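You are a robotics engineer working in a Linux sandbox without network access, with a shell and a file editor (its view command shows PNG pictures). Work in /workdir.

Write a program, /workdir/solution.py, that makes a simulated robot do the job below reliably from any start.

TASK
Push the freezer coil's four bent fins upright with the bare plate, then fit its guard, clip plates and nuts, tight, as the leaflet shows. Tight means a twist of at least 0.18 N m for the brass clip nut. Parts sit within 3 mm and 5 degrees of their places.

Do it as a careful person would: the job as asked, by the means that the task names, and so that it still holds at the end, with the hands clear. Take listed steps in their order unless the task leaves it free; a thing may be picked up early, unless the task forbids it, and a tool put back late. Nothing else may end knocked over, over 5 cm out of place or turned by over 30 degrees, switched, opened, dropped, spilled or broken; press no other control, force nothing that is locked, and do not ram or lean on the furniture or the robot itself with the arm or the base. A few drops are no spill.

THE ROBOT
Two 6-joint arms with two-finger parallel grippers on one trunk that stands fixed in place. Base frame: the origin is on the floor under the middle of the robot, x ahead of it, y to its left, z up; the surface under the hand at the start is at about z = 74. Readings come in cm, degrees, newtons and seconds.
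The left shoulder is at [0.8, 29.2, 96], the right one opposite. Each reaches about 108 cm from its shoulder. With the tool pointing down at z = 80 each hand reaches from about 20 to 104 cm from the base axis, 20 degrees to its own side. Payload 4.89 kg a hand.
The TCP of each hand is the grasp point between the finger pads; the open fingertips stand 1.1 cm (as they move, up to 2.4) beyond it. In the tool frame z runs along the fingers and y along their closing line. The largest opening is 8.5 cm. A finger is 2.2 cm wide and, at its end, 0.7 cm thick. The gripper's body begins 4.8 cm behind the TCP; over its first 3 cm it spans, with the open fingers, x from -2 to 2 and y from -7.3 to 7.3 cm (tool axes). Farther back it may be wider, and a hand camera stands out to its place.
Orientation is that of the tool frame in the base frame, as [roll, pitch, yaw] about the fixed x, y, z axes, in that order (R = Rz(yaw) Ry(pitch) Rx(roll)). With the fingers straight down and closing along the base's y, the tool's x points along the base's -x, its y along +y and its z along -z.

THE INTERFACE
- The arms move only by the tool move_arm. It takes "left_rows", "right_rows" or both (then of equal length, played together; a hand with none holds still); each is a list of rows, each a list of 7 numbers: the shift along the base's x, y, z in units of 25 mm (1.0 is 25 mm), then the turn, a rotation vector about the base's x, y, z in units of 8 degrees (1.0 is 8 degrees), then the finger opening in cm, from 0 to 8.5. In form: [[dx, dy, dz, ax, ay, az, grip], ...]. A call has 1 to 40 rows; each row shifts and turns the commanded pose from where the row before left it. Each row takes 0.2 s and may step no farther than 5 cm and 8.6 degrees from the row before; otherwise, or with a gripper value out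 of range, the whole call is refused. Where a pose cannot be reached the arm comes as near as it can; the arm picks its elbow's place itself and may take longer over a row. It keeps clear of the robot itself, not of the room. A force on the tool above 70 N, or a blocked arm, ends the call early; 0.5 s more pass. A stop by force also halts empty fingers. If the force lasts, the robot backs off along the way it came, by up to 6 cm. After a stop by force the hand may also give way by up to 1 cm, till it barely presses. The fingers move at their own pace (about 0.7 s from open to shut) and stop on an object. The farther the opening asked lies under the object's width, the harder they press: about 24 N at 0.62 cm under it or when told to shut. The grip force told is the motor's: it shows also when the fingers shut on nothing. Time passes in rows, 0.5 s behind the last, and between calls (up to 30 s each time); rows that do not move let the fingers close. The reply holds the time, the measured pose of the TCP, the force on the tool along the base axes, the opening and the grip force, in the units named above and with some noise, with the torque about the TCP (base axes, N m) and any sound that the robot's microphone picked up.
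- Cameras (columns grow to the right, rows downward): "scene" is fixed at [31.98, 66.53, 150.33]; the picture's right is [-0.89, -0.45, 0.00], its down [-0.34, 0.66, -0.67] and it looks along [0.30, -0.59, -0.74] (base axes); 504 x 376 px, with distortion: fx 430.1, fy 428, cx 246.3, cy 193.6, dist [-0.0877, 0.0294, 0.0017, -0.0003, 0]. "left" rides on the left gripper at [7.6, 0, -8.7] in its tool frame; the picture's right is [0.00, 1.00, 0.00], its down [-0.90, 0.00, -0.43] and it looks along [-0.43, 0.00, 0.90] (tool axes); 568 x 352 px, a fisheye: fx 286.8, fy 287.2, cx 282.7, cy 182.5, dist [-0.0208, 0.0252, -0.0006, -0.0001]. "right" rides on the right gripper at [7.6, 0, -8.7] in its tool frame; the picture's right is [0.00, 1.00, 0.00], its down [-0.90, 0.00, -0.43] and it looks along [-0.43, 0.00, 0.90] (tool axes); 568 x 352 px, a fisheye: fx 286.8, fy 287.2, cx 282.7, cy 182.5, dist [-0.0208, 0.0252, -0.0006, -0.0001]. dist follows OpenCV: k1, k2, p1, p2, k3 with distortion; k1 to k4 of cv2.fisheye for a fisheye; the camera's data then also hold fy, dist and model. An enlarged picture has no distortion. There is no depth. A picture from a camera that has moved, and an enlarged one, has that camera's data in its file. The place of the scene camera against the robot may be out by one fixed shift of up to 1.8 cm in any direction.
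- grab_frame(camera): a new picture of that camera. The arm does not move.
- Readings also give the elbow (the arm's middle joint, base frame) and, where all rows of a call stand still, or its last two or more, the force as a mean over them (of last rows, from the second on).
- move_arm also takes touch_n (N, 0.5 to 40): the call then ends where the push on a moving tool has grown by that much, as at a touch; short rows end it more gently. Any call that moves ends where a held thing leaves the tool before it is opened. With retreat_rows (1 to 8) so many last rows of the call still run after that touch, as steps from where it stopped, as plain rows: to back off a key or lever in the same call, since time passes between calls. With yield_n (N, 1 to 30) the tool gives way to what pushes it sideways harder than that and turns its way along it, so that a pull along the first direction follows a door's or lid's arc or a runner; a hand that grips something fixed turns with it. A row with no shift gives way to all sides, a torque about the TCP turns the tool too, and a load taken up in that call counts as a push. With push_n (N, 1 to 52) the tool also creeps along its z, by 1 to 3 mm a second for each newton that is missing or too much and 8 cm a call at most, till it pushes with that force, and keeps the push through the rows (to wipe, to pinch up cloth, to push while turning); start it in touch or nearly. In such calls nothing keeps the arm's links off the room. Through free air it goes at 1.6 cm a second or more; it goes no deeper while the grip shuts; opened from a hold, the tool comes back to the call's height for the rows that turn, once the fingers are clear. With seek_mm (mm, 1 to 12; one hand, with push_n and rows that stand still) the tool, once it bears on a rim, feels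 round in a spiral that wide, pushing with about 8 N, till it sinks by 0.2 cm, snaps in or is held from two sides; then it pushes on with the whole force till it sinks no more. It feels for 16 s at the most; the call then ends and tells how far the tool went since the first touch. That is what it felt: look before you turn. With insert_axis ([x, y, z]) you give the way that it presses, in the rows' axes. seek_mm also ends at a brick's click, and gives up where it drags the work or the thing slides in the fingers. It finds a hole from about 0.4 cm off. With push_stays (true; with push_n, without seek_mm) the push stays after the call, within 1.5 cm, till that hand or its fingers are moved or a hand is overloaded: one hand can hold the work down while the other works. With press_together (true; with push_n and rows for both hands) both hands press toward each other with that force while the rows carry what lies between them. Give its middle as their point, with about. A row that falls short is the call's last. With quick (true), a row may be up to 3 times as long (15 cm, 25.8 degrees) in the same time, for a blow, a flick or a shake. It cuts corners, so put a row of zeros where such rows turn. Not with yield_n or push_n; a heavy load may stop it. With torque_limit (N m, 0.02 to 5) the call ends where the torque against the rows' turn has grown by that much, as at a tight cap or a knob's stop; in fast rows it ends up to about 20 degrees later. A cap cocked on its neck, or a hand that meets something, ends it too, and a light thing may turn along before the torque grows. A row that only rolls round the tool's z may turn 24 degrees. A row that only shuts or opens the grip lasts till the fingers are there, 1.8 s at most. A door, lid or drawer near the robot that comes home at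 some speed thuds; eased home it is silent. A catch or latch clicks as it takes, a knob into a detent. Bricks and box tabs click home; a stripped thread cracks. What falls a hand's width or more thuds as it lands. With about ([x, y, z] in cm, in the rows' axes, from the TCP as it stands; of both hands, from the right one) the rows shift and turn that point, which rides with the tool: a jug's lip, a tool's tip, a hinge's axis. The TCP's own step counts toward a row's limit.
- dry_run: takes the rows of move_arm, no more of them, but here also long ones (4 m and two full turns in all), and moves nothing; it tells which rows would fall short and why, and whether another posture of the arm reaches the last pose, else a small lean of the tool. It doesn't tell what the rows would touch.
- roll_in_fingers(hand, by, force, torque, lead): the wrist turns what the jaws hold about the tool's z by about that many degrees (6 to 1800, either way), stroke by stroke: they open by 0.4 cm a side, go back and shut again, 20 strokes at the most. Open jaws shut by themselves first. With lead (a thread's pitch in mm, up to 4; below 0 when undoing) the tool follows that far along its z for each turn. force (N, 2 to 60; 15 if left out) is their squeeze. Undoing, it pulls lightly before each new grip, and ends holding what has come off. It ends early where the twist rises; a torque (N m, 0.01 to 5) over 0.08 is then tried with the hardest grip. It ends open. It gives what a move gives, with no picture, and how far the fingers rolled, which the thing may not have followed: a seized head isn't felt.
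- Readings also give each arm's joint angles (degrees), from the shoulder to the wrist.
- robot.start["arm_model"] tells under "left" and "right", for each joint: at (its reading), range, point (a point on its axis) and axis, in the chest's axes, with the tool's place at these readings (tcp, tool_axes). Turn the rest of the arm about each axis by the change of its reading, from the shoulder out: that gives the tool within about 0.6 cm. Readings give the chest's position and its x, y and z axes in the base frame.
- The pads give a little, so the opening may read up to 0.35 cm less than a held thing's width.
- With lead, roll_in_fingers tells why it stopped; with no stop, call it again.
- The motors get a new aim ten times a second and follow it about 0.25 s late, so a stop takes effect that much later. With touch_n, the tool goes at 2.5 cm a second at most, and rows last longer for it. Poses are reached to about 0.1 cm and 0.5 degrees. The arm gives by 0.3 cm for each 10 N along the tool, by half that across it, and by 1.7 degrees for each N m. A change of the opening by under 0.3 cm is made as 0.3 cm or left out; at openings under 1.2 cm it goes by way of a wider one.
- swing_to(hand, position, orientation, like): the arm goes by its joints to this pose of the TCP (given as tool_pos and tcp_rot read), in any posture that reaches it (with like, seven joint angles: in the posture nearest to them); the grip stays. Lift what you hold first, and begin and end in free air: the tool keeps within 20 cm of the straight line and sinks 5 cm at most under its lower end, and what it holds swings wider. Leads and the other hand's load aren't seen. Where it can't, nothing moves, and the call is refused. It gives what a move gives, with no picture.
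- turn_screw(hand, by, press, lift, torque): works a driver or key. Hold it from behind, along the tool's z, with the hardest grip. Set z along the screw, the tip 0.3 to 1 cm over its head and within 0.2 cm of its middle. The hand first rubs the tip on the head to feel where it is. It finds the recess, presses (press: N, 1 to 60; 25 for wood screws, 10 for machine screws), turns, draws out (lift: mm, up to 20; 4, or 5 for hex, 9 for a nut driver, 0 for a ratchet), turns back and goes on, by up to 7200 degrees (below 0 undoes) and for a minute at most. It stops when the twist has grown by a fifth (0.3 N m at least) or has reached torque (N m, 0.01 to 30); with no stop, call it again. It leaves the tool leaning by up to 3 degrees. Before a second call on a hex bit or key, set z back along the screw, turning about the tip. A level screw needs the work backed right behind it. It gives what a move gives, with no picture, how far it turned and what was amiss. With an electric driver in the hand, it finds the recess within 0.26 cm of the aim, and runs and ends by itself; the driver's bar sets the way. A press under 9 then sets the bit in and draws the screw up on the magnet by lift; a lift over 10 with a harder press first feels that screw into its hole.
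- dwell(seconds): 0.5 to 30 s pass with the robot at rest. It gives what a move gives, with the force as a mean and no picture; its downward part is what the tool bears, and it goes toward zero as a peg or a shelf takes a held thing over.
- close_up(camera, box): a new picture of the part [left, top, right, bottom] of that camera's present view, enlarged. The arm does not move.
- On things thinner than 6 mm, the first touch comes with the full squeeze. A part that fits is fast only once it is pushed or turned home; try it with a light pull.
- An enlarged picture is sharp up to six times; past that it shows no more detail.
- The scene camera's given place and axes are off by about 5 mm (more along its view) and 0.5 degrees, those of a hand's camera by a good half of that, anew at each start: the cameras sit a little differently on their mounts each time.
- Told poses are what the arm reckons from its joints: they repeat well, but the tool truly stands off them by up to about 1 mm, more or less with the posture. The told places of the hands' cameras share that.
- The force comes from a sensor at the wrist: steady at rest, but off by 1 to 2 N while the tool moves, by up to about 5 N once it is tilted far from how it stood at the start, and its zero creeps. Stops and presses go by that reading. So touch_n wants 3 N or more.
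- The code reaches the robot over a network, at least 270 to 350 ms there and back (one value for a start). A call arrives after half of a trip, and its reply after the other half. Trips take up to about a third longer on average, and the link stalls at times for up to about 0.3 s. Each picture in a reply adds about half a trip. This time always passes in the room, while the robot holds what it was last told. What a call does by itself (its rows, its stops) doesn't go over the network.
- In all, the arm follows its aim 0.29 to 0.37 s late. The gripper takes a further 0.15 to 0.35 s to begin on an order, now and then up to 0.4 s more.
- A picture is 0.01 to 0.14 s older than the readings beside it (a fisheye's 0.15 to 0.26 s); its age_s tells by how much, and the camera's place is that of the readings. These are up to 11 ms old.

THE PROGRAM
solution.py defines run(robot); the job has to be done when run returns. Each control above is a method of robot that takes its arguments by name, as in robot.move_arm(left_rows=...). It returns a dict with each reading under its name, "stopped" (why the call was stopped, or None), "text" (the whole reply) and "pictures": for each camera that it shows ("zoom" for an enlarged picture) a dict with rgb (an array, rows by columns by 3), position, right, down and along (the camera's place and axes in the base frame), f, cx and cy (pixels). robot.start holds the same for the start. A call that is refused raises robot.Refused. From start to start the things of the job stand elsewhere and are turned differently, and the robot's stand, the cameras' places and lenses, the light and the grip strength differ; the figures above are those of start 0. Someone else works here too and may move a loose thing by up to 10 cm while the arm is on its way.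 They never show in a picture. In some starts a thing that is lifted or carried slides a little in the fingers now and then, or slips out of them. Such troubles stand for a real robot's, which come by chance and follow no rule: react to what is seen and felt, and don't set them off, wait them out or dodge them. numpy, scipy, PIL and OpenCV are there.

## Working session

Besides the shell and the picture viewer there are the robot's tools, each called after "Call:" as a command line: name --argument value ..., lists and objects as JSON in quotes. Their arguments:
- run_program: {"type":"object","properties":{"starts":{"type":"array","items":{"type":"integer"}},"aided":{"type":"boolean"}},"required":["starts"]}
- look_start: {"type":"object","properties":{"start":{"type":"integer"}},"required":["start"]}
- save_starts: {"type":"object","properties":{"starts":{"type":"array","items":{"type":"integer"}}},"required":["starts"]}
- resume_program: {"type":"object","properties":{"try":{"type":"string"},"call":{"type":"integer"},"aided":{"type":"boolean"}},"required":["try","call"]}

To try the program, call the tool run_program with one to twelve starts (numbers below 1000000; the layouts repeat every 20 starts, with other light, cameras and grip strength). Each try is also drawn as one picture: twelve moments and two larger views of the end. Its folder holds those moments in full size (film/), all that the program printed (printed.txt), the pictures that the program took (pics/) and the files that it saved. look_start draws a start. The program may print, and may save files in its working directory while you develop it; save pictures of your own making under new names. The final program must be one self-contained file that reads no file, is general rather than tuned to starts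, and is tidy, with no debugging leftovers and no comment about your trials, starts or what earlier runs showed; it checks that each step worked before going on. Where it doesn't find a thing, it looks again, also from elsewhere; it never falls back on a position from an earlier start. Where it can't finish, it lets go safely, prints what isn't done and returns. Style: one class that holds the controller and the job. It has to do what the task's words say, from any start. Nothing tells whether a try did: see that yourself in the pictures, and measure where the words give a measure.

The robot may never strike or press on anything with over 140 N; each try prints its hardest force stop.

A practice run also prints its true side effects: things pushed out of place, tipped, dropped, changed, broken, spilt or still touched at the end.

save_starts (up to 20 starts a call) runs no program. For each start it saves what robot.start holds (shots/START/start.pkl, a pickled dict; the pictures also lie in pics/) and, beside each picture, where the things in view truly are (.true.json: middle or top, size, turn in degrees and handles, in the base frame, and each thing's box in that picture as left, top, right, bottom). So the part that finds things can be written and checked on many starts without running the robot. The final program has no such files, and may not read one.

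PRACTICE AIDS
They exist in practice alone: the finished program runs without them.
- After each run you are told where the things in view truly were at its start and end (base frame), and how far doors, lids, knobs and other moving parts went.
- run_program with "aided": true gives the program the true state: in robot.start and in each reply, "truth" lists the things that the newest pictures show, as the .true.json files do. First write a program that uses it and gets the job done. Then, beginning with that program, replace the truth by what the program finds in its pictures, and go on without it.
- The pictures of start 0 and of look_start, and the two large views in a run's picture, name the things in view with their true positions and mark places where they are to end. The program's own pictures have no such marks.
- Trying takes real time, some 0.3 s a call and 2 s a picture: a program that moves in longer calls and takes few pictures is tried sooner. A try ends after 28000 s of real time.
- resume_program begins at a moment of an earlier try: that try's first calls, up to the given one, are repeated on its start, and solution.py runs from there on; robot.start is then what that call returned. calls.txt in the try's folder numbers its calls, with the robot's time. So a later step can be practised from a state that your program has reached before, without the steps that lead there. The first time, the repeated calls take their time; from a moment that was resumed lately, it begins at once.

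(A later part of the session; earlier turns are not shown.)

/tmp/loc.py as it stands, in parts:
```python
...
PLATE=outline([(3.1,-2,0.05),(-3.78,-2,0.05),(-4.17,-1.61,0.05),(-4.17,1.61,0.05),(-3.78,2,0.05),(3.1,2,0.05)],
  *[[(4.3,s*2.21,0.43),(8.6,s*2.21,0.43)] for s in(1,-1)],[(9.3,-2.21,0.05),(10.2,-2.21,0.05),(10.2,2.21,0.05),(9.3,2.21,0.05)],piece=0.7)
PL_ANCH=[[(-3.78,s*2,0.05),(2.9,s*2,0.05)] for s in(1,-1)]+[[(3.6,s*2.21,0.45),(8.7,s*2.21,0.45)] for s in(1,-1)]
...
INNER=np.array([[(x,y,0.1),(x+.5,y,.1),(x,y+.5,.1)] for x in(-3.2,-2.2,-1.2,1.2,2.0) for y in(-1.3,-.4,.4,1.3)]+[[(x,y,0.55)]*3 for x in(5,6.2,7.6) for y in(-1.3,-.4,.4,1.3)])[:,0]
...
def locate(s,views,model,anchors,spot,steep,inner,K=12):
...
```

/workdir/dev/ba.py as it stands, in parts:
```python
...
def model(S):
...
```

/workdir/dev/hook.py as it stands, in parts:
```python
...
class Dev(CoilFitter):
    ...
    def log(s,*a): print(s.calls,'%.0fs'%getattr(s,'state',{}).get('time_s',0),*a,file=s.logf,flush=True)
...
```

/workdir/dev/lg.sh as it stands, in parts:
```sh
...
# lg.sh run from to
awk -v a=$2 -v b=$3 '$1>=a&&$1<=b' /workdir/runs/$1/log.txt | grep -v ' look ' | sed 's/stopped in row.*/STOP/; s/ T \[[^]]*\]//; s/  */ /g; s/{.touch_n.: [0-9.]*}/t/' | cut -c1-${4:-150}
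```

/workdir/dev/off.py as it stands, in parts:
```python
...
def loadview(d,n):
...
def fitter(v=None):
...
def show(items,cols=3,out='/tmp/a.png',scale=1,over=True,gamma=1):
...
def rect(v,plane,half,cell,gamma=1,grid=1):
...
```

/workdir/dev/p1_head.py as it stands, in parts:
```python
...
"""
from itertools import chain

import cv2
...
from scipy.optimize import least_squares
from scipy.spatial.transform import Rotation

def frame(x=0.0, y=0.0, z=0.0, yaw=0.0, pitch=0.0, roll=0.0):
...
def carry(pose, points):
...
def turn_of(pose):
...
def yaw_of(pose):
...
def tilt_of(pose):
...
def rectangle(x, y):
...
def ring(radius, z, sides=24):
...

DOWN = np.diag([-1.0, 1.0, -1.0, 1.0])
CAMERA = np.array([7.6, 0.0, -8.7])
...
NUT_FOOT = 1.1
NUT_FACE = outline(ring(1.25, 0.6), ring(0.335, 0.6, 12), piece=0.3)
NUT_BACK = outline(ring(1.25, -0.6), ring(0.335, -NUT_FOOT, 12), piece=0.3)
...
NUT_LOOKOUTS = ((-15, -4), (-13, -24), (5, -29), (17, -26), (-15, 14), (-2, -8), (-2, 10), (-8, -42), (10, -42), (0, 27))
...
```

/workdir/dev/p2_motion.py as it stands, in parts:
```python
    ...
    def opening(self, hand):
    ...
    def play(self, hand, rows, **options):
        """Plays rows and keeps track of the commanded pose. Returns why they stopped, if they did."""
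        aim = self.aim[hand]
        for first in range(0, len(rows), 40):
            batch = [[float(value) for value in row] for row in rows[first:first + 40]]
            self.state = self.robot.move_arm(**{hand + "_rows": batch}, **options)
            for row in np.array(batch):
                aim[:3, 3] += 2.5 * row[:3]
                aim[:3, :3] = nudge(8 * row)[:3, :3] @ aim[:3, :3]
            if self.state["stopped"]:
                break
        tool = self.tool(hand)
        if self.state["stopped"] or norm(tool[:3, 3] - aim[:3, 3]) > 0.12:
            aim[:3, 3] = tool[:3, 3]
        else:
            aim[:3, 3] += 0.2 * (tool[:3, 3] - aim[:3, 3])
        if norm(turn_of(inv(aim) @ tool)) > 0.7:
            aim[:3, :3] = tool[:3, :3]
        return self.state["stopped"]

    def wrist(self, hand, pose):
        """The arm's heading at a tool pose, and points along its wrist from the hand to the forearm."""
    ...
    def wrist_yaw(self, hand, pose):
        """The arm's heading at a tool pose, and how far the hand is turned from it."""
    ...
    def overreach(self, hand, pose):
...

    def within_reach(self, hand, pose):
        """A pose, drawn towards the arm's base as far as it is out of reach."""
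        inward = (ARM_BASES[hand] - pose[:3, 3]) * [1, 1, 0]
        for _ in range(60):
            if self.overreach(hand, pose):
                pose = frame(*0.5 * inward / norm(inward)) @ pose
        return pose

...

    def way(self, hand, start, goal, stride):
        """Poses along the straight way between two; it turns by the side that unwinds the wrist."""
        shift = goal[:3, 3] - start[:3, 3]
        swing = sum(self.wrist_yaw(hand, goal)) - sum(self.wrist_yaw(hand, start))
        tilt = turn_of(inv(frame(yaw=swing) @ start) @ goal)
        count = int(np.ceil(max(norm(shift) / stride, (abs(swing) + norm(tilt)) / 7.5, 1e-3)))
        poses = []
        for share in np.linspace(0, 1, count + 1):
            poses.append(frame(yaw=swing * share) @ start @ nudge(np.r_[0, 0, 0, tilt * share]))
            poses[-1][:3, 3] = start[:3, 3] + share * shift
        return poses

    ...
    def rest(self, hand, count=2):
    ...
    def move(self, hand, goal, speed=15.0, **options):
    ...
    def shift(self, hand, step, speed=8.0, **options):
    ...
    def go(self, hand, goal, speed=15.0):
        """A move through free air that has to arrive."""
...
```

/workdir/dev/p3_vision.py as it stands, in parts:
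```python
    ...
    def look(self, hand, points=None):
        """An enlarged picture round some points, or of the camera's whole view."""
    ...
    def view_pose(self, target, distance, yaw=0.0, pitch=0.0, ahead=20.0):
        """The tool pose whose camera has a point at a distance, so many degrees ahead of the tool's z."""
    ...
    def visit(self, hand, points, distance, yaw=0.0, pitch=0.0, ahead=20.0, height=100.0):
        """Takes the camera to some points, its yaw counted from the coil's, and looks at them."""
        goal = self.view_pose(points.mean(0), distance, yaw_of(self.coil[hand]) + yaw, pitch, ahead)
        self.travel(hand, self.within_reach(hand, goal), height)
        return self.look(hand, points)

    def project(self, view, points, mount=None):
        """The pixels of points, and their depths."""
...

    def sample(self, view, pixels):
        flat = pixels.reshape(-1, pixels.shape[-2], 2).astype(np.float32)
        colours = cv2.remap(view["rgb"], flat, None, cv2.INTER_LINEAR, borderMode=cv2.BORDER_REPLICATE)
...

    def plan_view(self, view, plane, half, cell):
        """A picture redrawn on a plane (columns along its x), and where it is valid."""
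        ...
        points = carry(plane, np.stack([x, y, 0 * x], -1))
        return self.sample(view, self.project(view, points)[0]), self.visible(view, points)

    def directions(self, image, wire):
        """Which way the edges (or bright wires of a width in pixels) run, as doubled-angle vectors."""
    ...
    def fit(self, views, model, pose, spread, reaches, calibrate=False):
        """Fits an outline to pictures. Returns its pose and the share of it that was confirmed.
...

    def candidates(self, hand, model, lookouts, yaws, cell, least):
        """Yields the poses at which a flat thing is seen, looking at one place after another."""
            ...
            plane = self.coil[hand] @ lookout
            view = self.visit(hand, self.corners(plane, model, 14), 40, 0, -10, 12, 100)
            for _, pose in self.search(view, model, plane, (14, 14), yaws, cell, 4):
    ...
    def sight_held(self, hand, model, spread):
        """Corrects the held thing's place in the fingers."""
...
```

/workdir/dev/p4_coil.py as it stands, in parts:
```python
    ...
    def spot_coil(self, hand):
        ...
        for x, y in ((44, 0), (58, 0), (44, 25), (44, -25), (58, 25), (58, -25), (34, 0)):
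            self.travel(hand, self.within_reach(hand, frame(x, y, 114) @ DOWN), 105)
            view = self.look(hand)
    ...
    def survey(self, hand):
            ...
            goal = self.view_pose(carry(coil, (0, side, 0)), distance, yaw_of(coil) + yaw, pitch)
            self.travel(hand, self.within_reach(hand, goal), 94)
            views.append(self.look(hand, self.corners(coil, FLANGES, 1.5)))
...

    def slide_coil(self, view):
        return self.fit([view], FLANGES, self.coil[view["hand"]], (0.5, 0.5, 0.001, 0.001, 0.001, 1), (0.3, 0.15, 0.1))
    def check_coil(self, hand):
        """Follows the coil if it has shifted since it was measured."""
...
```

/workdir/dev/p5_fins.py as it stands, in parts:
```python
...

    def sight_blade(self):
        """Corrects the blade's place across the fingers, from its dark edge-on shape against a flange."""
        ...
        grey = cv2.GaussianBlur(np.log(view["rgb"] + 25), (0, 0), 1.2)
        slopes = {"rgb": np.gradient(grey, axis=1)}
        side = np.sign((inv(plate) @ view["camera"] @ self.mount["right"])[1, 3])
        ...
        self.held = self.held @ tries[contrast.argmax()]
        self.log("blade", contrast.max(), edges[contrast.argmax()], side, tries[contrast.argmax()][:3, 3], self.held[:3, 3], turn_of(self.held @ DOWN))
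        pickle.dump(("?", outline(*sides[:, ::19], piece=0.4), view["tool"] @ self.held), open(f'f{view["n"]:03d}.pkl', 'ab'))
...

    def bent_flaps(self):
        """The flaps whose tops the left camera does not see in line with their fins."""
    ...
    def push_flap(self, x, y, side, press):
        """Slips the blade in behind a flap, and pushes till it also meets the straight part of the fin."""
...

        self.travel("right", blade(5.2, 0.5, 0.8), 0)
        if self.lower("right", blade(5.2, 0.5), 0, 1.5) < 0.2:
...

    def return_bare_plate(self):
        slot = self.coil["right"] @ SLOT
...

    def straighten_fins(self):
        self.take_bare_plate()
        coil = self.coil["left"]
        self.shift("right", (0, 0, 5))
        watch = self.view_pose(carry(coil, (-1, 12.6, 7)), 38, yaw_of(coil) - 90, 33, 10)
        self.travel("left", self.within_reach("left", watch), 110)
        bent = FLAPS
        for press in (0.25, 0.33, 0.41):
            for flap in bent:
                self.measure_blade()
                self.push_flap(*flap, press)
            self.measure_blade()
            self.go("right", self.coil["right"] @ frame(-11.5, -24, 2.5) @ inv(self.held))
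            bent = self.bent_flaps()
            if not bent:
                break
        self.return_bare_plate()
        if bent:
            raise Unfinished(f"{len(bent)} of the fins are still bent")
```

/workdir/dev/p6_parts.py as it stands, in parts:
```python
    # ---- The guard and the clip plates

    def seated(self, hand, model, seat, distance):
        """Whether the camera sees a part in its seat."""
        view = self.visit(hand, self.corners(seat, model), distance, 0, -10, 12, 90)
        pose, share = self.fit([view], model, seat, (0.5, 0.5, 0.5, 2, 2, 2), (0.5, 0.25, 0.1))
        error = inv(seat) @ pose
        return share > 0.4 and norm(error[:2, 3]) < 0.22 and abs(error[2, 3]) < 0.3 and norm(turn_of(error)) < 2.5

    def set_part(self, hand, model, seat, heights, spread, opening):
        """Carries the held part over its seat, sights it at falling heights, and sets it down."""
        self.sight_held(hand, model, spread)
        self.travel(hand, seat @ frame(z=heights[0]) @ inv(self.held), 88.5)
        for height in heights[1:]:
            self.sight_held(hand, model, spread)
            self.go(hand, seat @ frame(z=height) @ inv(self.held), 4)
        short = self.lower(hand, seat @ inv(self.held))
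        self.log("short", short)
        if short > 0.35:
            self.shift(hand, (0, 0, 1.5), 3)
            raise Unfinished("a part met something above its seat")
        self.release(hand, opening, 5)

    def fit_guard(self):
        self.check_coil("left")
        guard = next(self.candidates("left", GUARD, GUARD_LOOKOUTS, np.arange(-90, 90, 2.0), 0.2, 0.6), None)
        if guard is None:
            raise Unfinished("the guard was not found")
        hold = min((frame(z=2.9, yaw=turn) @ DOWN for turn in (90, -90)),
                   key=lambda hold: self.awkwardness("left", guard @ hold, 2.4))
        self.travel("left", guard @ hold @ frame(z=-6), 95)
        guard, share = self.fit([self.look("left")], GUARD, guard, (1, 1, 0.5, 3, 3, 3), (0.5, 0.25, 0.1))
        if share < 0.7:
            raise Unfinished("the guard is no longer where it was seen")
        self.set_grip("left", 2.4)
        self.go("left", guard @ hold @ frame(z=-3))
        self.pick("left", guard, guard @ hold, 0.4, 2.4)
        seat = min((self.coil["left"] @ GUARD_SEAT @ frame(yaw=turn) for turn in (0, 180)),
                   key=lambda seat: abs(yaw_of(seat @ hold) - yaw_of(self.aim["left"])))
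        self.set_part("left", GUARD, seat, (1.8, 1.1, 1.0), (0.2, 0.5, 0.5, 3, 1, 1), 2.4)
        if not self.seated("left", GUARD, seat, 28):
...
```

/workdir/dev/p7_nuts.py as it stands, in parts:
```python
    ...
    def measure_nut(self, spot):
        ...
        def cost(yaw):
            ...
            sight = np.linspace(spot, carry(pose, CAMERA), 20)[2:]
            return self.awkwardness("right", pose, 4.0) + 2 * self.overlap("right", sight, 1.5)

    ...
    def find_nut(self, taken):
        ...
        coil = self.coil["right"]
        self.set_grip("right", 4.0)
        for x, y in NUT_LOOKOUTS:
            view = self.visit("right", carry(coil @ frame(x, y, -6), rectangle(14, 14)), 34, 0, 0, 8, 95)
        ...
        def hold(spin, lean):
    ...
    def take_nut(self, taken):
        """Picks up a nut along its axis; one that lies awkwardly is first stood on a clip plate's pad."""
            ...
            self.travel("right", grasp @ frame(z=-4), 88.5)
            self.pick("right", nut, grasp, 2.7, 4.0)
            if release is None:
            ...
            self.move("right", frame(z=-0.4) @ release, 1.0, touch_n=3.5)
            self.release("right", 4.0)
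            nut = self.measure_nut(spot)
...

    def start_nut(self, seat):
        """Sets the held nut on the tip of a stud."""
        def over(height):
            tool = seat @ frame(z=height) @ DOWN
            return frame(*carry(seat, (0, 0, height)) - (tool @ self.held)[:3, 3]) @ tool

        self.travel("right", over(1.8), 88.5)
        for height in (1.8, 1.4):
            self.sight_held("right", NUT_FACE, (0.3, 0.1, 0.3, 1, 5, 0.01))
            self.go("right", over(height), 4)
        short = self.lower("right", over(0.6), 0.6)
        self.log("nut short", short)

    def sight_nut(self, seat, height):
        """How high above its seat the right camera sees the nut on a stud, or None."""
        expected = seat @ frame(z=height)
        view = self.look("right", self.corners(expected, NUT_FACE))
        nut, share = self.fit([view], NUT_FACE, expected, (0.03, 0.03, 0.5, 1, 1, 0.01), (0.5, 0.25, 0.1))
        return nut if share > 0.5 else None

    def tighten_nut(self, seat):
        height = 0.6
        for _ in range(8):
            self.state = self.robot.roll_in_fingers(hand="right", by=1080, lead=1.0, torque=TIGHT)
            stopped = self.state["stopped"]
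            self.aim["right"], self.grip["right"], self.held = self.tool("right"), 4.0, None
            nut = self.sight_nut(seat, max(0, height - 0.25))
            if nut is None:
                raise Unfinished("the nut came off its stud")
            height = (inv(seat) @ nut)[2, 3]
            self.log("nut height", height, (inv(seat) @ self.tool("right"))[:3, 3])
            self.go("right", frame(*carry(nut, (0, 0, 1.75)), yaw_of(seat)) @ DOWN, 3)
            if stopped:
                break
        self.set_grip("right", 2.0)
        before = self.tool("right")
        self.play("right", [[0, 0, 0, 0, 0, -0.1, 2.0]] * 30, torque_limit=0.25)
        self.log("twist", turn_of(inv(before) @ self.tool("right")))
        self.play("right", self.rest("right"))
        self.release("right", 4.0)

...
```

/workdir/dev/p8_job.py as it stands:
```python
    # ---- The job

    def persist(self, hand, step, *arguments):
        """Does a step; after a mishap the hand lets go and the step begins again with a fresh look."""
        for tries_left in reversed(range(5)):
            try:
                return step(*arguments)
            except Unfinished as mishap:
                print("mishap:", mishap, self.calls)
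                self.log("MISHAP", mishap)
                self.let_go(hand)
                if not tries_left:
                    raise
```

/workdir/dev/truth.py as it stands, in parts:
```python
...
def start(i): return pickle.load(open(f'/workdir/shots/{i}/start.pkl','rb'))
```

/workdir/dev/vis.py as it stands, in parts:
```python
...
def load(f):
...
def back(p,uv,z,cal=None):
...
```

```bash
cd /workdir; python3 - <<'E'
import pickle
st=pickle.load(open('/workdir/shots/0/start.pkl','rb'))
m=st['arm_model']['right']
print(type(m), [ (j['range']) for j in (m['joints'] if isinstance(m,dict) and 'joints' in m else [])] or list(m)[:10])
E
for d in runs/015_*; do echo $d $(grep 'fit CLIP' $d/log.txt | awk '{for(i=1;i<=NF;i++) if($i=="share") printf "%s ",$(i+1)}' | cut -c1-110); done
grep -n -B3 "MISHAP the fingers met" runs/015_start57/log.txt | sed 's/stopped in row.*/STOP/; s/ T \[[^]]*\]//' | cut -c1-170; grep plan runs/015_start57/log.txt | cut -c1-200; grep -h -m3 "roll" runs/015_start48/log.txt | cut -c1-520
```

```text
<class 'dict'> ['at', 'range', 'point', 'axis', 'slides', 'tcp', 'tool_axes']
runs/015_start43 0.87 0.87 0.79 0.84 0.90 0.26 0.84 0.93 0.87 0.85 0.61 0.85 0.91 0.82 0.79 0.61
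runs/015_start45 0.85 0.91 0.81 0.75 0.69 0.90 0.90 0.82 0.79 0.70
runs/015_start47 0.84 0.83 0.78 0.79 0.84 0.96 0.78 0.77 0.64 0.84 0.90 0.81 0.77 0.88 0.97 0.83 0.69 0.93 0.88 0.82 0.67 0.78
runs/015_start48 0.82 0.81 0.81 0.75 0.82 0.82 0.87 0.79 0.78 0.67
runs/015_start54 0.82 0.81 0.77 0.70 0.67 0.82 0.87 0.82 0.77 0.70
runs/015_start55 0.82 0.85 0.81 0.84 0.69 0.85 0.93 0.82 0.82 0.84 0.91 0.82 0.46 0.13 0.48 0.27 0.48 0.33 0.48 0.34 0.46 0.16
runs/015_start57 0.85 0.85 0.81 0.79 0.63 0.82 0.93 0.84 0.77 0.91 0.97 0.79 0.79 0.85 0.94 0.82 0.81 0.67
runs/015_start59 0.82 0.81 0.79 0.13 0.99 0.84 0.90 0.79 0.78 0.64 0.16 0.51 0.28 0.48 0.25 0.49 0.31 0.48 0.19 0.37 0.39 0.45
446-344 883s    . move r  [ 69.69 -23.42  97.06] [ 170.   -37.8 -162.8] F [0.7, 4.9, -1.1] op 3.98 0.0  
447-345 887s    . move r  [ 69.67 -23.41  79.68] [ 170.   -37.8 -162.8] F [1.0, 4.3, -0.2] op 3.98 0.0  
448-346 890s    . move r {'touch_n': 3.5} [ 67.44 -23.46  76.75] [ 170.1  -37.9 -162.8] F [0.1, 4.7, -0.7] op 3.98 0.0 STOP
449:346 893s MISHAP the fingers met something on their way to a part
--
476-368 936s    . move r  [ 69.41 -22.8   99.06] [-176.6  -47.5 -172. ] F [0.0, 4.3, -1.6] op 3.98 0.2  
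477-369 941s    . move r  [ 70.36 -22.57  78.9 ] [-176.6  -47.5 -172. ] F [0.5, 4.7, -0.7] op 3.98 0.1  
478-370 944s    . move r {'touch_n': 3.5} [ 67.67 -23.1   76.41] [-176.6  -47.5 -172. ] F [0.8, 4.8, -0.4] op 3.98 0.0 STOP
479:370 947s MISHAP the fingers met something on their way to a part
297 626s plan -1.42 tilt 9.566456557718095e-05 at [ -4.6  -26.7   -5.85] grasp z [ 0. -0. -1.] 80.00000000728134 False
342 877s plan 5.99 tilt 88.20529303748874 at [ 13.75 -31.56  -6.41] grasp z [-0.63 -0.02 -0.78] 11.336673481768837 (array([ 0.68,  0.36, -0.64]), np.float64(27.979303437221965))
366 931s plan 7.2 tilt 87.60940735884346 at [ 13.93 -31.56  -6.59] grasp z [-0.72 -0.17 -0.67] 10.856835663485683 (array([ 0.57,  0.3 , -0.77]), np.float64(27.966033186412783))
391 987s plan 7.22 tilt 87.40093778853378 at [ 13.92 -31.54  -6.57] grasp z [-0.72 -0.17 -0.68] 10.754265586547003 (array([ 0.57,  0.3 , -0.77]), np.float64(27.957346823017893))
272 572s    . roll r {'by': 1080, 'lead': 1.0, 'torque': 0.3} [73.85 15.16 85.33] [179.4  -0.2  56.3] F [-0.1, 0.3, -0.2] T [-0.06, -0.03, 0.01] op 4.11 0.1  ['fingers rolled: 1010.0', 'strokes: 7']
275 643s    . roll r {'by': 1080, 'lead': 1.0, 'torque': 0.3} [73.85 15.15 84.94] [-179.8    0.1   57.2] F [0.5, 0.2, 0.4] T [-0.05, 0.06, 0.01] op 3.96 0.0  ['fingers rolled: 1010.0', 'strokes: 7']
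278 716s    . roll r {'by': 1080, 'lead': 1.0, 'torque': 0.3} [73.85 15.18 84.9 ] [-179.9    0.3 -106. ] F [0.3, 0.3, 0.5] T [-0.07, 0.04, 0.01] op 4.11 0.1 the twist at the wrist rose to the torque asked for ['fingers rolled: 155.0', 'strokes: 5', 'stopped: the twist at the wrist rose to the torque asked for']
```

```bash
cd /workdir; python3 - <<'E'
import pickle
st=pickle.load(open('/workdir/shots/0/start.pkl','rb'))
print(st['arm_model']['right']['range'])
E
cat > /tmp/s.py <<'E'
exec(open('/workdir/dev/off.py').read())
show([('016_start65',29),('016_start66',25),('016_start69',27),('016_start62',28)],cols=4,scale=0.6,over=False)
E
python3 /tmp/s.py
```

```text
[[-170.0, 170.0], [-95.0, 112.0], [0.0, 0.0], [2.0, 164.0], [-66.0, 273.0], [-170.0, 170.0], [-175.0, 175.0]]
```

View /tmp/a.png

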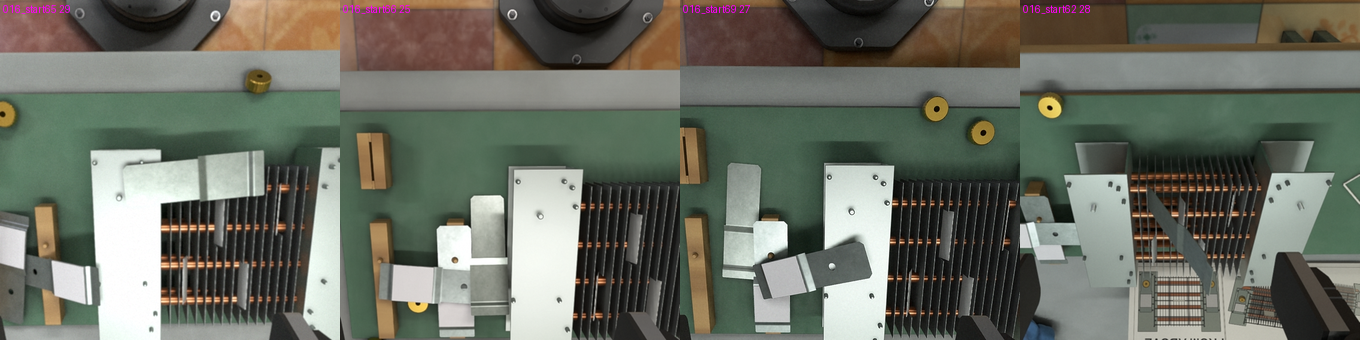

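```bash
cd /workdir; cat > /tmp/s.py <<'E'
import sys; sys.argv=['x']
src0=open('/tmp/loc.py').read().split("if __name__")[0]; exec(src0)
ims=[]
for d,n,p,want in(('016_start65',29,(-6.4,-7),(-7.8,-4.7,.5)),('016_start69',27,(-7.7,-12.7),(-3.5,-25.2,-6.7)),('016_start64',18,(3,-28),(3,-21.5,-3.8))):
    views=[loadview(d,n+i) for i in(0,1,2,3)];s=fitter(views[0]);C=views[0]['coil']
    R,_=locate(s,views,PLATE,PL_ANCH,carry(C,(*p,0)),-2,INNER)
    P=[r[-1] for r in R if norm(carry(inv(C)@r[-1],(3,0,.2))-want)<.6][0]
    for v in views[:2]: ims.append(rect(v,P@frame(3,0,.25),(8.5,3),0.025))
im=np.vstack([np.hstack(ims[i:i+2]) for i in(0,2,4)]);cv2.imwrite('/tmp/a.png',im[...,::-1])
E
timeout 300 python3 /tmp/s.py
```

```text
(no output)
```

View /tmp/a.png

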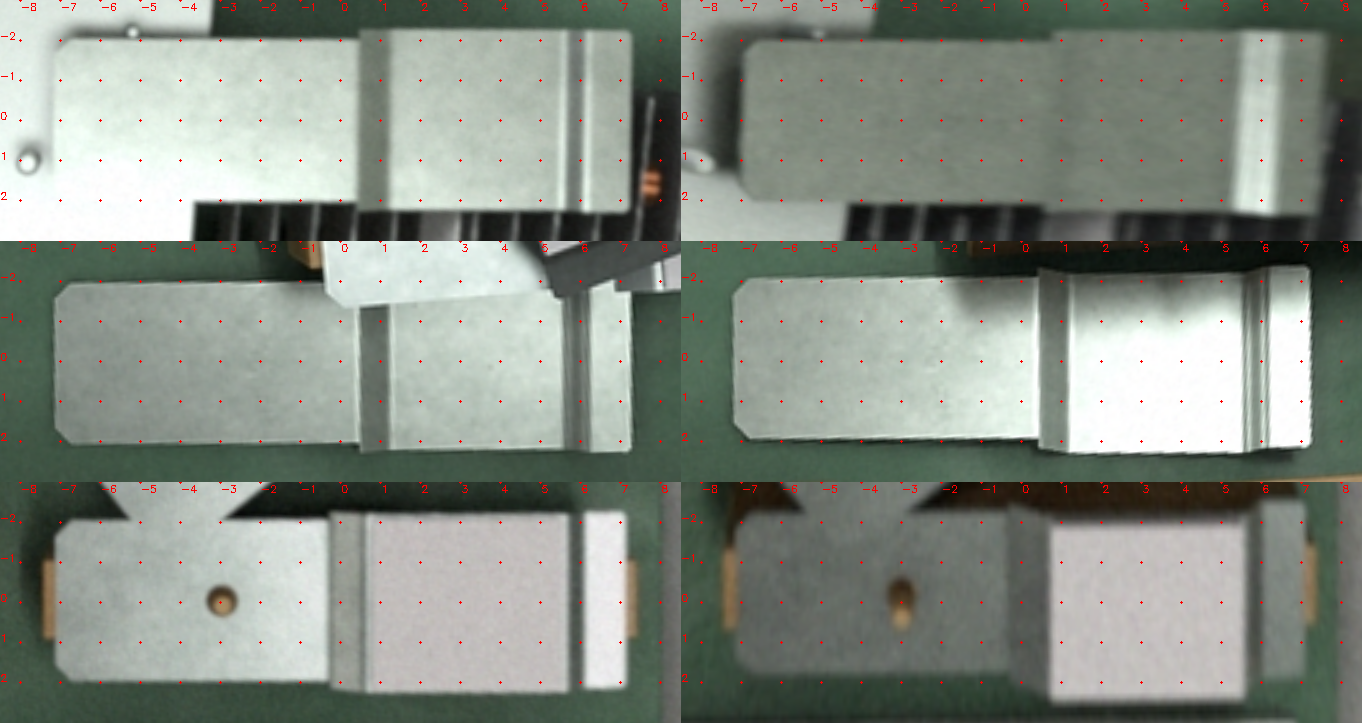

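```bash
cd /workdir; python3 - <<'E'
s=open('dev/p1_head.py').read()
s=s.replace('''from itertools import chain
''','''from contextlib import suppress
from itertools import product
from types import SimpleNamespace
''')
a=s.index('DOWN = np.diag')
s=s[:a]+'''def frame_along(edge):
    """The pose in the middle of an edge whose x runs along it."""
    x, y, z = np.subtract(edge[1], edge[0])
    return frame(*np.mean(edge, 0), np.degrees(np.arctan2(y, x)), np.degrees(np.arctan2(-z, np.hypot(x, y))))


def fingertip_hold(lean, turn):
    """A hold from above that leans about the closing line, the fingers' lowest corners at the origin."""
    return frame(pitch=lean) @ frame(-1.1 * np.sign(lean), 0, 2.22, turn) @ DOWN


def corners(pose, model, margin=1.0):
    """Points round an outline, to frame it in a picture."""
    ends = model[:, :6].reshape(-1, 3)
    return carry(pose, list(product(*np.linspace(ends.min(0) - margin, ends.max(0) + margin, 3).T)))


def sample(image, pixels):
    flat = pixels.reshape(-1, pixels.shape[-2], 2).astype(np.float32)
    values = cv2.remap(image, flat, None, cv2.INTER_LINEAR, borderMode=cv2.BORDER_REPLICATE)
    return values.reshape(*pixels.shape[:-1], -1)


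DOWN = np.diag([-1.0, 1.0, -1.0, 1.0])
CAMERA = np.array([7.6, 0.0, -8.7])
SEARCH_DISTANCE = 38.0
SIDES = {"left": 1, "right": -1}
OTHER = {"left": "right", "right": "left"}
ARM_BASES = {"left": np.array([6.0, 42.0, 96.0]), "right": np.array([6.0, -42.0, 96.0])}
ARM_REACH = 81.2

# Balls (x, y, z, radius) round the hand, in the tool frame; a finger's y counts from its pad.
FINGER_BALLS = np.array([(x, 0.35, z, 0.5) for x in (-0.75, 0, 0.75) for z in (2.1, 1.2)]
                        + [(x, 0.65, z, 0.85) for x in (-0.5, 0.5) for z in (0, -1.2)]
                        + [(x, y, z, 1.1) for x in (-1.1, 1.1)
                           for y, z in ((1.6, -2.2), (2.7, -2.6), (3.2, -4.1), (3.7, -5.7), (4.2, -7.3))])
BODY_BALLS = np.array([(0, y, z, 2.7) for y in (-2.4, 0, 2.4) for z in (-6.6, -9)]
                      + [(0, 0, z, 4.6) for z in (-13, -17, -21)]
                      + [(-4.2, 0, -10, 3), (5, 0, -11, 2.5), (8.1, 0, -9.9, 3)])

# The coil's frame lies in the top of its flanges, x along the fins and away from the robot.
FLANGE_HEIGHT = 81.9
FIN_TOP = -0.35
BOARD_TOP = -7.03
BENCH_TOP = -7.9
FLANGES = outline(*[[(-10.75, s * 8.13, 0), (10.75, s * 8.13, 0), (10.75, s * 15.15, 0),
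                     (-10.75, s * 15.15, 0), (-10.75, s * 8.13, 0)] for s in (1, -1)], piece=1.2)
FINS = outline(*[[(-8, y, FIN_TOP), (8, y, FIN_TOP)] for y in (-7, -6, -4, -3, -1, 0, 2, 3, 4, 6, 7)],
               piece=2.7, wire=0.07)
COIL = np.vstack([FLANGES, FINS])
FLAP = outline([(-2.4, 0, FIN_TOP), (2.4, 0, FIN_TOP)], piece=0.6, wire=0.07)
# Each bent flap: its middle along the fin, the fin's place, and the side that it leans to.
FLAPS = ((-4.45, 5, -1), (4.25, 1, 1), (-3.25, -2, 1), (3.55, -5, -1))
STUDS = (frame(-6.15, 12.41), frame(-6.15, -12.41))
STANDS = (frame(0, -21.5, -4.1), frame(0, -30.5, -4.1))
SLOT = frame(-11.5, -30.5, -3.45)
SLOT_DEPTH = 3.55
HOLDER = outline(rectangle(3.0, 1.4), rectangle(2.11, 0.14), piece=0.5)

# Boxes round what stands on the bench, in the coil's frame: lowest corner, highest corner, weight.
FIXED_BOXES = [(-23, -90, -20, 70, 90, BENCH_TOP, 1),
               (-17, -36, -8, 12, 36, BOARD_TOP, 1),
               (-10.75, -15.15, -8, 10.75, 15.15, 0.4, 1),                              # the coil
               *[(-6.5, y - 0.3, 0, -5.8, y + 0.3, 1.8, 1) for y in (12.4, -12.4)],     # its studs
               *[(-4.45, y - 1, -8, 10.5, y + 1, -3.8, 1) for y in (-21.5, -30.5)],     # the clip plates' stands
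               (-14.5, -31.9, -8, -8.5, -29.1, -3.45, 1),                               # the bare plate's holder
               (-30, -90, -8, 30, -41, -4, 1),                                          # the shirts
               *[(14 + 0.36 * h, y, -8, 40, 29, h - 3.5, weight)                        # the leaflet and its margin
                 for y, weight in ((-19, 1), (-27, 0.1)) for h in range(0, 23, 2)]]
STANDING_PLATE_BOX = (-13.8, -30.8, -8, -9.2, -29.8, 7.4, 1)
GUARD_TAB_BOX = (-2.3, -0.3, 0, 2.3, 0.3, 2.7, 1)

# A loose part has an outline, some long edges to seek it by, plain points on its faces, holds with
# a cost each, its doubt in the fingers (as in CoilFitter.fit), and lookouts in the coil's frame.

# The guard's frame lies in the middle of its wires, z towards its tab.
GUARD = SimpleNamespace(
    name="guard", hand="left", width=0.4, opening=2.4, steepest=50, doubt=(0.2, 0.5, 0.5, 3, 1, 1),
    outline=outline(*[[(x, -9.25, 0), (x, 9.25, 0)] for x in np.linspace(-8.55, 8.55, 7)],
                    *[[(-8.55, y, 0), (8.55, y, 0)] for y in (-9.25, -3.55, 3.55, 9.25)],
                    *[[(-1.2, s * 9.25, 0), (-1.2, s * 13.57, 0), (1.2, s * 13.57, 0), (1.2, s * 9.25, 0)]
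                      for s in (1, -1)], piece=1.4, wire=0.28),
    edges=[[(8.55, -9.25, 0), (8.55, 9.25, 0)], [(-8.55, 9.25, 0), (8.55, 9.25, 0)]],
    plain=[],
    holds=[(frame(z=2.9, yaw=turn) @ DOWN, 0) for turn in (90, -90)],
    lookouts=[(0, 31), (0, 12), (0, 46), (-12, 31), (14, 36), (0, -8)])
GUARD_SEAT = frame(z=0.14)

# A clip plate's frame lies under its hole, x towards its bridge.
CLIP = SimpleNamespace(
    name="clip plate", hand="right", width=4.4, opening=5.6, steepest=70, doubt=(0.3, 0.1, 0.3, 1, 4, 1),
    outline=outline(*[[(-4.17, 0, 0.1), (-4.17, s * 1.61, 0.1), (-3.78, s * 2, 0.1), (2.7, s * 2, 0.1)] for s in (1, -1)],
                    *[[(2.75, s * 2.21, 0.1), (3.5, s * 2.21, 0.48), (8.7, s * 2.21, 0.48)] for s in (1, -1)],
                    [(9.3, -2.21, 0.1), (10.2, -2.21, 0.1), (10.2, 2.21, 0.1), (9.3, 2.21, 0.1)],
                    *[[(x, -2, 0.6), (x, 2, 0.6)] for x in (3.7, 8.5)], ring(0.4, 0.1, 6), piece=0.7),
    edges=[[(start, s * y, z), (end, s * y, z)]
           for start, end, y, z in ((-3.8, 2.7, 2, 0.1), (3.5, 8.7, 2.2, 0.5)) for s in (1, -1)],
    plain=[(x, y, 0.1 + 0.5 * (x > 3)) for x in (-3.2, -2.2, -1.2, 1.2, 2, 5, 6.2, 7.6) for y in (-1.3, 0, 1.3)],
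    holds=[(frame(x + 0.95 * (lean != 0), 0, 0.03) @ fingertip_hold(lean, turn), abs(lean) / 12 + x / 4)
           for x in (3.35, 5.2, 7.0) for lean in (0, -15, 15, -30, 30) for turn in (0, 180)],
    lookouts=[(3, -26), (0, -8), (0, 10), (-12, -22), (5, -40), (-14, 0), (0, 26), (16, -26)])
CLIP_RESTS = [frame(6, -26, -4.1, turn) @ frame(-3) for turn in (90, -90)]
CLIP_FALL = 0.32  # a clip plate is let go this high, so that the fingertips stay above the guard's wires

# The bare plate's frame lies in its tip, z along it; its bridge stands out towards y.
BRIDGE_RISE = 0.38
BLADE_HOLD = frame(0, BRIDGE_RISE, 11.1) @ DOWN
BARE_PLATE = SimpleNamespace(
    name="bare plate", hand="right", width=0.2, opening=2.0, steepest=180, doubt=(0.1, 0.6, 0.3, 4, 1, 1),
    outline=outline([(-2, 0, 7.3), (-2, 0, 0.38), (-1.62, 0, 0), (1.62, 0, 0), (2, 0, 0.38), (2, 0, 7.3)],
                    *[[(s * 2.22, BRIDGE_RISE, 8.5), (s * 2.22, BRIDGE_RISE, 12.7)] for s in (1, -1)],
                    [(-2.22, 0, 13.4), (-2.22, 0, 14.35), (2.22, 0, 14.35), (2.22, 0, 13.4)],
                    *[[(-1.5, y, z), (1.5, y, z)] for y, z in ((0, 7.6), (BRIDGE_RISE, 8.35))], piece=0.6),
    edges=[[(s * x, y, start), (s * x, y, end)]
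           for start, end, x, y in ((0.4, 7.6, 2, 0), (8.3, 12.8, 2.2, BRIDGE_RISE)) for s in (1, -1)],
    plain=[(x, BRIDGE_RISE * (z > 8), z) for z in (2.5, 3.5, 4.5, 5.5, 6.5, 9.4, 10.6, 11.8) for x in (-1.2, 0, 1.2)],
    lookouts=[(-8, -26), (-3, -8), (-3, 10), (-3, 26), (-8, -42), (8, -26)])
# The same plate where it has fallen over, to be taken by its edges from either face.
FALLEN_PLATE = SimpleNamespace(**{**vars(BARE_PLATE), "width": 4.15, "opening": 5.6}, holds=[
    (frame(0, y, z, face, -90) @ fingertip_hold(lean, turn), turn / 180)
    for y, z, face in ((0, 9, -90), (0, 11.8, -90), (0.3, 6.6, 90))
    for lean in range(25, 66, 10) for turn in (0, 180)])

# A nut's frame lies in the middle of its head, z away from its collar.
NUT_FOOT = 1.1
NUT = SimpleNamespace(
    name="nut", hand="right", width=2.7, opening=4.0, doubt=(0.3, 0.1, 0.3, 1, 5, 0.01),
    outline=outline(ring(1.25, 0.6), ring(0.335, 0.6, 12), piece=0.3),
    lookouts=[(-15, -4), (-13, -24), (5, -29), (17, -26), (-15, 14), (-2, -8), (-2, 10), (-8, -42), (10, -42), (0, 27)])
NUT_BACK = outline(ring(1.25, -0.6), ring(0.335, -NUT_FOOT, 12), piece=0.3)
NUT_HULL = np.vstack([ring(1.25, 0.6), ring(1.35, 0.5), ring(1.35, -0.5), ring(1.25, -0.6), ring(0.775, -NUT_FOOT)])
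NUT_SEAT = frame(z=0.1 + NUT_FOOT)
NUT_REST = frame(0, -12.41, 0.62 + NUT_FOOT)
NUT_SIDE_REST = frame(-14, -20, BOARD_TOP + 1.35, pitch=90)
NUT_TORQUES = (0.3,) * 5 + (0.23,) * 3  # N m; the lower one is for fingers too weak for the higher


class Unfinished(Exception):
    """A step that could not be done."""


class CoilFitter:
    def __init__(self, robot):
        self.robot = robot
        self.state = dict(robot.start)
        self.lens = {hand: robot.start["pictures"][hand] for hand in SIDES}
        self.aim = {hand: self.tool(hand) for hand in SIDES}
        self.grip = {hand: 8.5 for hand in SIDES}
        self.mount = {hand: np.eye(4) for hand in SIDES}
        self.coil = {}           # the coil's pose, as each arm reckons it
        self.bias = {}           # how a single view from above differs from that
        self.cast = np.zeros(3)  # the right camera's colour cast
        self.boxes = set(FIXED_BOXES)
        self.part = None         # the part in the fingers,
        self.held = None         # its pose in the tool frame,
        self.origin = None       # and where it was taken from
        self.lost = []           # where a part last left the fingers, in the coil's frame
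        self.missed = []         # grasps that did not work
        self.bent = list(FLAPS)
        self.tight = set()
'''
open('dev/p1_head.py','w').write(s)

s=open('dev/p2_motion.py').read()
s=s.replace('''            aim[:3, :3] = tool[:3, :3]
        return''','''            aim[:3, :3] = tool[:3, :3]
        if "left the tool" in (self.state["stopped"] or ""):
            raise Unfinished("a part slipped out of the fingers")
        return''')
a=s.index('    def within_reach');b=s.index('    def way(')
s=s[:a]+'''    def cramp(self, hand, pose):
        """How much farther ahead a pose has to lie for the arm to clear the trunk and the other arm."""
        x, y, z = self.wrist(hand, pose)[1][0]
        circles = ((ARM_BASES[hand], np.interp(z, (102, 124), (28, 21))), (ARM_BASES[OTHER[hand]], 33))
        return max(x, 25, *[base[0] + np.sqrt(max(0, radius ** 2 - (y - base[1]) ** 2)) for base, radius in circles]) - x

    def within_reach(self, hand, pose):
        """A pose, shifted as far as it is out of reach or too near the robot."""
        inward = (ARM_BASES[hand] - pose[:3, 3]) * [1, 1, 0]
        for _ in range(60):
            if self.overreach(hand, pose):
                pose = frame(*0.5 * inward / norm(inward)) @ pose
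        return frame(self.cramp(hand, pose)) @ pose

    def overlap(self, hand, centres, radii):
        """How deep the deepest of some balls lies in what stands on the bench."""
        boxes = np.array(list(self.boxes))
        points = carry(inv(self.coil[hand]), centres)[:, None]
        outside = np.maximum(boxes[:, :3] - points, points - boxes[:, 3:6])
        gaps = norm(np.maximum(outside, 0), axis=2) + np.minimum(outside.max(2), 0)
        return max(0, ((np.reshape(radii, (-1, 1)) - gaps) * boxes[:, 6]).max())

    def crowding(self, hand, pose, opening):
        """How deep the hand, the wrist and a held part would lie in what stands on the bench."""
        finger = FINGER_BALLS + [0, opening / 2, 0, 0]
        balls = np.vstack([finger, finger * [1, -1, 1, 1], BODY_BALLS])
        if self.part and self.part.hand == hand:
            balls = np.vstack([balls, np.insert(carry(self.held, self.part.outline[:, :3]), 3, 0.35, axis=1)])
        return self.overlap(hand, np.vstack([carry(pose, balls[:, :3]), self.wrist(hand, pose)[1]]),
                            np.r_[balls[:, 3], [7.0] * 4])

    def awkwardness(self, hand, pose, opening):
        """A cost for coming to a pose along the fingers: crowding, reach, lean, twist and earlier misses."""
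        way = [pose @ frame(z=-back) for back in (0, 2, 4)]
        blocked = max(self.crowding(hand, step, opening) + self.overreach(hand, step) + self.cramp(hand, step) / 4
                      for step in way)
        lean = 180 - tilt_of(pose)
        twist = abs(self.wrist_yaw(hand, pose)[1])
        misses = sum(norm((pose - grasp)[:3, 3]) < 1.5 and norm(turn_of(inv(pose) @ grasp)) < 14 for grasp in self.missed)
        return 10 * blocked + (lean / 45) ** 4 + lean / 90 + twist / 900 + max(0, twist - 160) + 1.5 * misses

'''+s[b:]
a=s.index('    def go(')
s=s[:a]+'''    def go(self, hand, goal, speed=15.0, slack=1.0):
        """A move through free air that has to arrive."""
        stopped = self.move(hand, goal, speed)
        if stopped or norm(self.tool(hand)[:3, 3] - goal[:3, 3]) > slack:
            raise Unfinished(f"the {hand} hand did not arrive ({stopped or 'out of reach'})")

    def travel(self, hand, goal, height=0.0, slack=1.0):
        """Goes up to a height that clears what stands on the bench, across, and down."""
        start = self.aim[hand].copy()
        if norm(goal - start) < 0.1:
            return
        height = max(height, goal[2, 3], start[2, 3])
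        for height in np.arange(height, height + 17, 2):
            up, over = (self.within_reach(hand, frame(z=height - pose[2, 3]) @ pose) for pose in (start, goal))
            if hand not in self.coil or not any(self.crowding(hand, pose, self.grip[hand])
                                                for pose in self.way(hand, up, over, 2.0)):
                break
        for pose in (up, over, goal):
            if norm(pose - self.aim[hand]) > 0.05:
                self.go(hand, pose, slack=slack)

    def lower(self, hand, goal, beyond=0.3, speed=1.0):
        """Goes to a pose and a little beyond it, till it touches. Returns how far short it stopped."""
        heading = (goal - self.aim[hand])[:3, 3]
        heading /= norm(heading)
        self.move(hand, frame(*beyond * heading) @ goal, speed, touch_n=3.5)
        return heading @ (goal - self.tool(hand))[:3, 3]

    def park(self, hand):
        middle = next(iter(self.coil.values()))[1, 3] if self.coil else 0.0
        self.travel(hand, frame(40, middle + SIDES[hand] * 48, 110) @ DOWN, 105, 10)

    # ---- Gripping

    def set_grip(self, hand, opening):
        if self.grip[hand] != opening:
            self.grip[hand] = opening
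            self.play(hand, self.rest(hand, 5))

    def holding(self):
        return self.part is not None and self.opening(self.part.hand) > self.grip[self.part.hand] + 0.08

    def pick(self, part, pose, grasp):
        """Goes on along the fingers to a grasp, grips a part, and lifts it a little."""
        hand = part.hand
        self.missed.append(grasp)
        self.set_grip(hand, part.opening)
        if self.lower(hand, grasp, 0, 2.5) > 0.4:
            raise Unfinished(f"the fingers met something on their way to the {part.name}")
        if self.state["stopped"]:
            self.move(hand, self.aim[hand] @ frame(z=-0.1), 1.0)
        self.set_grip(hand, max(0.0, part.width - 0.7))
        self.part, self.held, self.origin = part, inv(self.tool(hand)) @ pose, pose
        if not self.holding() or abs(self.opening(hand) - part.width) > 0.4:
            raise Unfinished(f"the fingers missed the {part.name}")
        self.missed.pop()
        self.shift(hand, (0, 0, 2.5), 3)

    def release(self, hand, opening, back=4.0):
        """Opens the fingers and draws them back."""
        self.set_grip(hand, opening)
        self.part, self.lost = None, [(inv(self.coil[hand]) @ self.tool(hand))[:2, 3]]
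        self.move(hand, self.aim[hand] @ frame(z=-back), 5)

    def let_go(self, hand):
        """Sets down what the hand may hold where it was taken from, opens, and goes up."""
        with suppress(Unfinished):
            if self.holding() and norm((self.tool(hand) @ self.held - self.origin)[:3, 3]) > 0.3:
                self.travel(hand, frame(z=4) @ self.origin @ inv(self.held))
        with suppress(Unfinished):
            if self.holding():
                self.shift(hand, (0, 0, -18), 2.5, touch_n=3.5)
        if self.part:
            self.release(hand, min(8.5, self.opening(hand) + 1.4))
        self.move(hand, self.within_reach(hand, frame(z=4) @ self.aim[hand] @ frame(z=-3)), 5)

'''
open('dev/p2_motion.py','w').write(s)

s=open('dev/p3_vision.py').read()
a=s.index('    def sample(');b=s.index('    def plan_view')
s=s[:a]+s[b:]
s=s.replace('self.sample(view, ','sample(view["rgb"], ')
s=s.replace('self.travel(hand, self.within_reach(hand, goal), height)','self.travel(hand, self.within_reach(hand, goal), height, 10)')
a=s.index('    def candidates')
s=s[:a]+'''    def sight_held(self):
        """Corrects the held part's place in the fingers."""
        part = self.part
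        pose = self.tool(part.hand) @ self.held
        view = self.look(part.hand, corners(pose, part.outline))
        pose, share = self.fit([view], part.outline, pose, part.doubt, (0.5, 0.25, 0.1))
        if share < 0.45 or not self.holding():
            raise Unfinished(f"the {part.name} slipped in the fingers")
        self.held = inv(view["tool"]) @ pose

    # ---- Finding a flat part in any pose

    def edge_field(self, view, wire, blur):
        """The directions of a picture's edges or wires, blurred by so many cm."""
        scale = view["f"] / SEARCH_DISTANCE
        field = cv2.GaussianBlur(np.float32(self.directions(view["rgb"], wire * scale)), (0, 0), blur * scale)
        return np.pad(field[1:-1, 1:-1], ((1, 1), (1, 1), (0, 0)))

    def agreement(self, views, fields, starts, ends):
        """How well each row of pieces in space lies along the edges in some pictures."""
        scores = []
        for view, field in zip(views, fields):
            a, b = self.project(view, starts)[0], self.project(view, ends)[0]
            angle = 2 * np.arctan2(b[..., 1] - a[..., 1], b[..., 0] - a[..., 0], dtype=np.float32)
            found = sample(field, (a + b) / 2)
            scores.append(np.clip(-found[..., 0] * np.cos(angle) - found[..., 1] * np.sin(angle), 0, 0.4).mean(-1))
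        return np.mean(scores, 0)

    def edge_rays(self, view, field):
        """A camera's place, and its rays to the ends of the straight edges that have a plain side."""
        scale = view["f"] / SEARCH_DISTANCE
        found = cv2.createLineSegmentDetector().detect(np.uint8(view["rgb"].mean(2)))[0]
        rays = []
        for ends in [] if found is None else found.reshape(-1, 2, 2):
            length = norm(ends[1] - ends[0]) / scale
            aside = np.linspace(0.5, 1.5, 8)[:, None, None] * (ends[1] - ends[0])[::-1] * [-1, 1] / length
            strips = (sample(field, np.linspace(*ends, 9) + side * aside) for side in (1, -1))
            if length > 2.2 and min(norm(strip, axis=2).mean() for strip in strips) < 0.15:
                rays.append(np.c_[(ends - view["centre"]) / view["f"], (1, 1)])
        camera = view["camera"] @ self.mount[view["hand"]]
        return camera[:3, 3], np.reshape(rays, (-1, 2, 3)) @ camera[:3, :3].T

    def edges_in_space(self, views, spot):
        """The ends of the straight edges that some pictures show round a spot, the surest first."""
        fields = [self.edge_field(view, 0, 0.04) for view in views]
        sights = [self.edge_rays(view, field) for view, field in zip(views, fields)]
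        planes = np.vstack([np.cross(rays[:, 0], rays[:, 1]) for _, rays in sights])
        eyes = np.vstack([np.tile(eye, (len(rays), 1)) for eye, rays in sights])
        found = []
        for eye, pair in zip(eyes, np.vstack([rays for _, rays in sights])):
            depths = (planes * (eyes - eye)).sum(1, keepdims=True) / (planes @ pair.T + 1e-9)
            edges = eye + depths[..., None] * pair
            edges = edges[(abs(edges - spot - (0, 0, 5)) < (18, 18, 11)).all((1, 2))]
            if len(edges):
                stops = np.linspace(edges[:, 0], edges[:, 1], 13, axis=1)
                scores = self.agreement(views, fields, stops[:, :-1], stops[:, 1:])
                found.append((scores.max(), edges[scores.argmax()]))
        kept = []
        for _, edge in sorted(found, key=lambda answer: -answer[0]):
            if all(min(norm(edge - other), norm(edge - other[::-1])) > 1 for other in kept):
                kept.append(edge)
        return kept

    def poses_on_edge(self, part, edge):
        """The poses above the bench that lay one of a part's long edges along an edge in space."""
        along, poses = frame_along(edge), []
        rolls = np.arange(0, 360, 26 / np.median(np.ptp(part.outline[:, :3], axis=0)))
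        turns = along @ np.array([frame(yaw=yaw, roll=roll) for yaw in (0, 180) for roll in rolls])
        for own in np.array(part.edges):
            room = abs(norm(own[1] - own[0]) - norm(edge[1] - edge[0])) / 2 + 0.4
            laid = turns @ inv(frame_along(own))
            poses += [frame(*slide * along[:3, 0]) @ laid for slide in np.arange(-room, room, 0.4)]
        poses = np.vstack(poses)
        lowest = (poses[:, 2, :3] @ part.outline[:, :3].T).min(1) + poses[:, 2, 3]
        return poses[(poses[:, 2, 2] >= np.cos(np.radians(part.steepest))) & (lowest > FLANGE_HEIGHT + BENCH_TOP - 0.5)]

    def locate(self, part, views, spot):
        """The poses at which some pictures show a part round a spot, the surest first."""
        def roughness(poses):
            if not part.plain:
                return np.zeros(len(poses))
            points = np.array([carry(pose, part.plain) for pose in poses])
            return np.mean([norm(sample(field, self.project(view, points)[0]), axis=2).mean(1)
                            for view, field in zip(views, fields)], 0)

        fields = [self.edge_field(view, part.outline[0, 6], 0.12) for view in views]
        pieces = part.outline[::len(part.outline) // 28]
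        guesses = []
        for edge in self.edges_in_space(views, spot)[:120]:
            poses = self.poses_on_edge(part, edge)
            if len(poses):
                ends = pieces[:, :6].reshape(-1, 3) @ poses[:, :3, :3].transpose(0, 2, 1) + poses[:, None, :3, 3]
                scores = self.agreement(views, fields, ends[:, ::2], ends[:, 1::2])
                best = np.argsort(scores)[-20:]
                scores = scores[best] - 0.5 * roughness(poses[best])
                guesses.append((scores.max(), poses[best[scores.argmax()]]))
        crosswise = abs((part.outline[:, 3:6] - part.outline[:, :3]) @ frame_along(part.edges[0])[:3, 0]) < 0.1
        found = []
        for _, pose in sorted(guesses, key=lambda guess: -guess[0])[:30]:
            pose, share = self.fit(views, part.outline, pose, (0.5, 0.5, 0.5, 4, 4, 4), (0.5, 0.3, 0.15))
            _, cross_share = self.fit(views, part.outline[crosswise], pose, [0.001] * 6, (0.15,))
            found.append((min(share, cross_share + 0.2) - roughness([pose])[0], pose))
        kept = []
        for score, pose in sorted(found, key=lambda answer: -answer[0]):
            places = [corners(other, part.outline, 0) for other in (pose, *kept)]
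            if score > 0.55 and all(directed_hausdorff(places[0], other)[0] > 3.5 for other in places[1:]):
                kept.append(pose)
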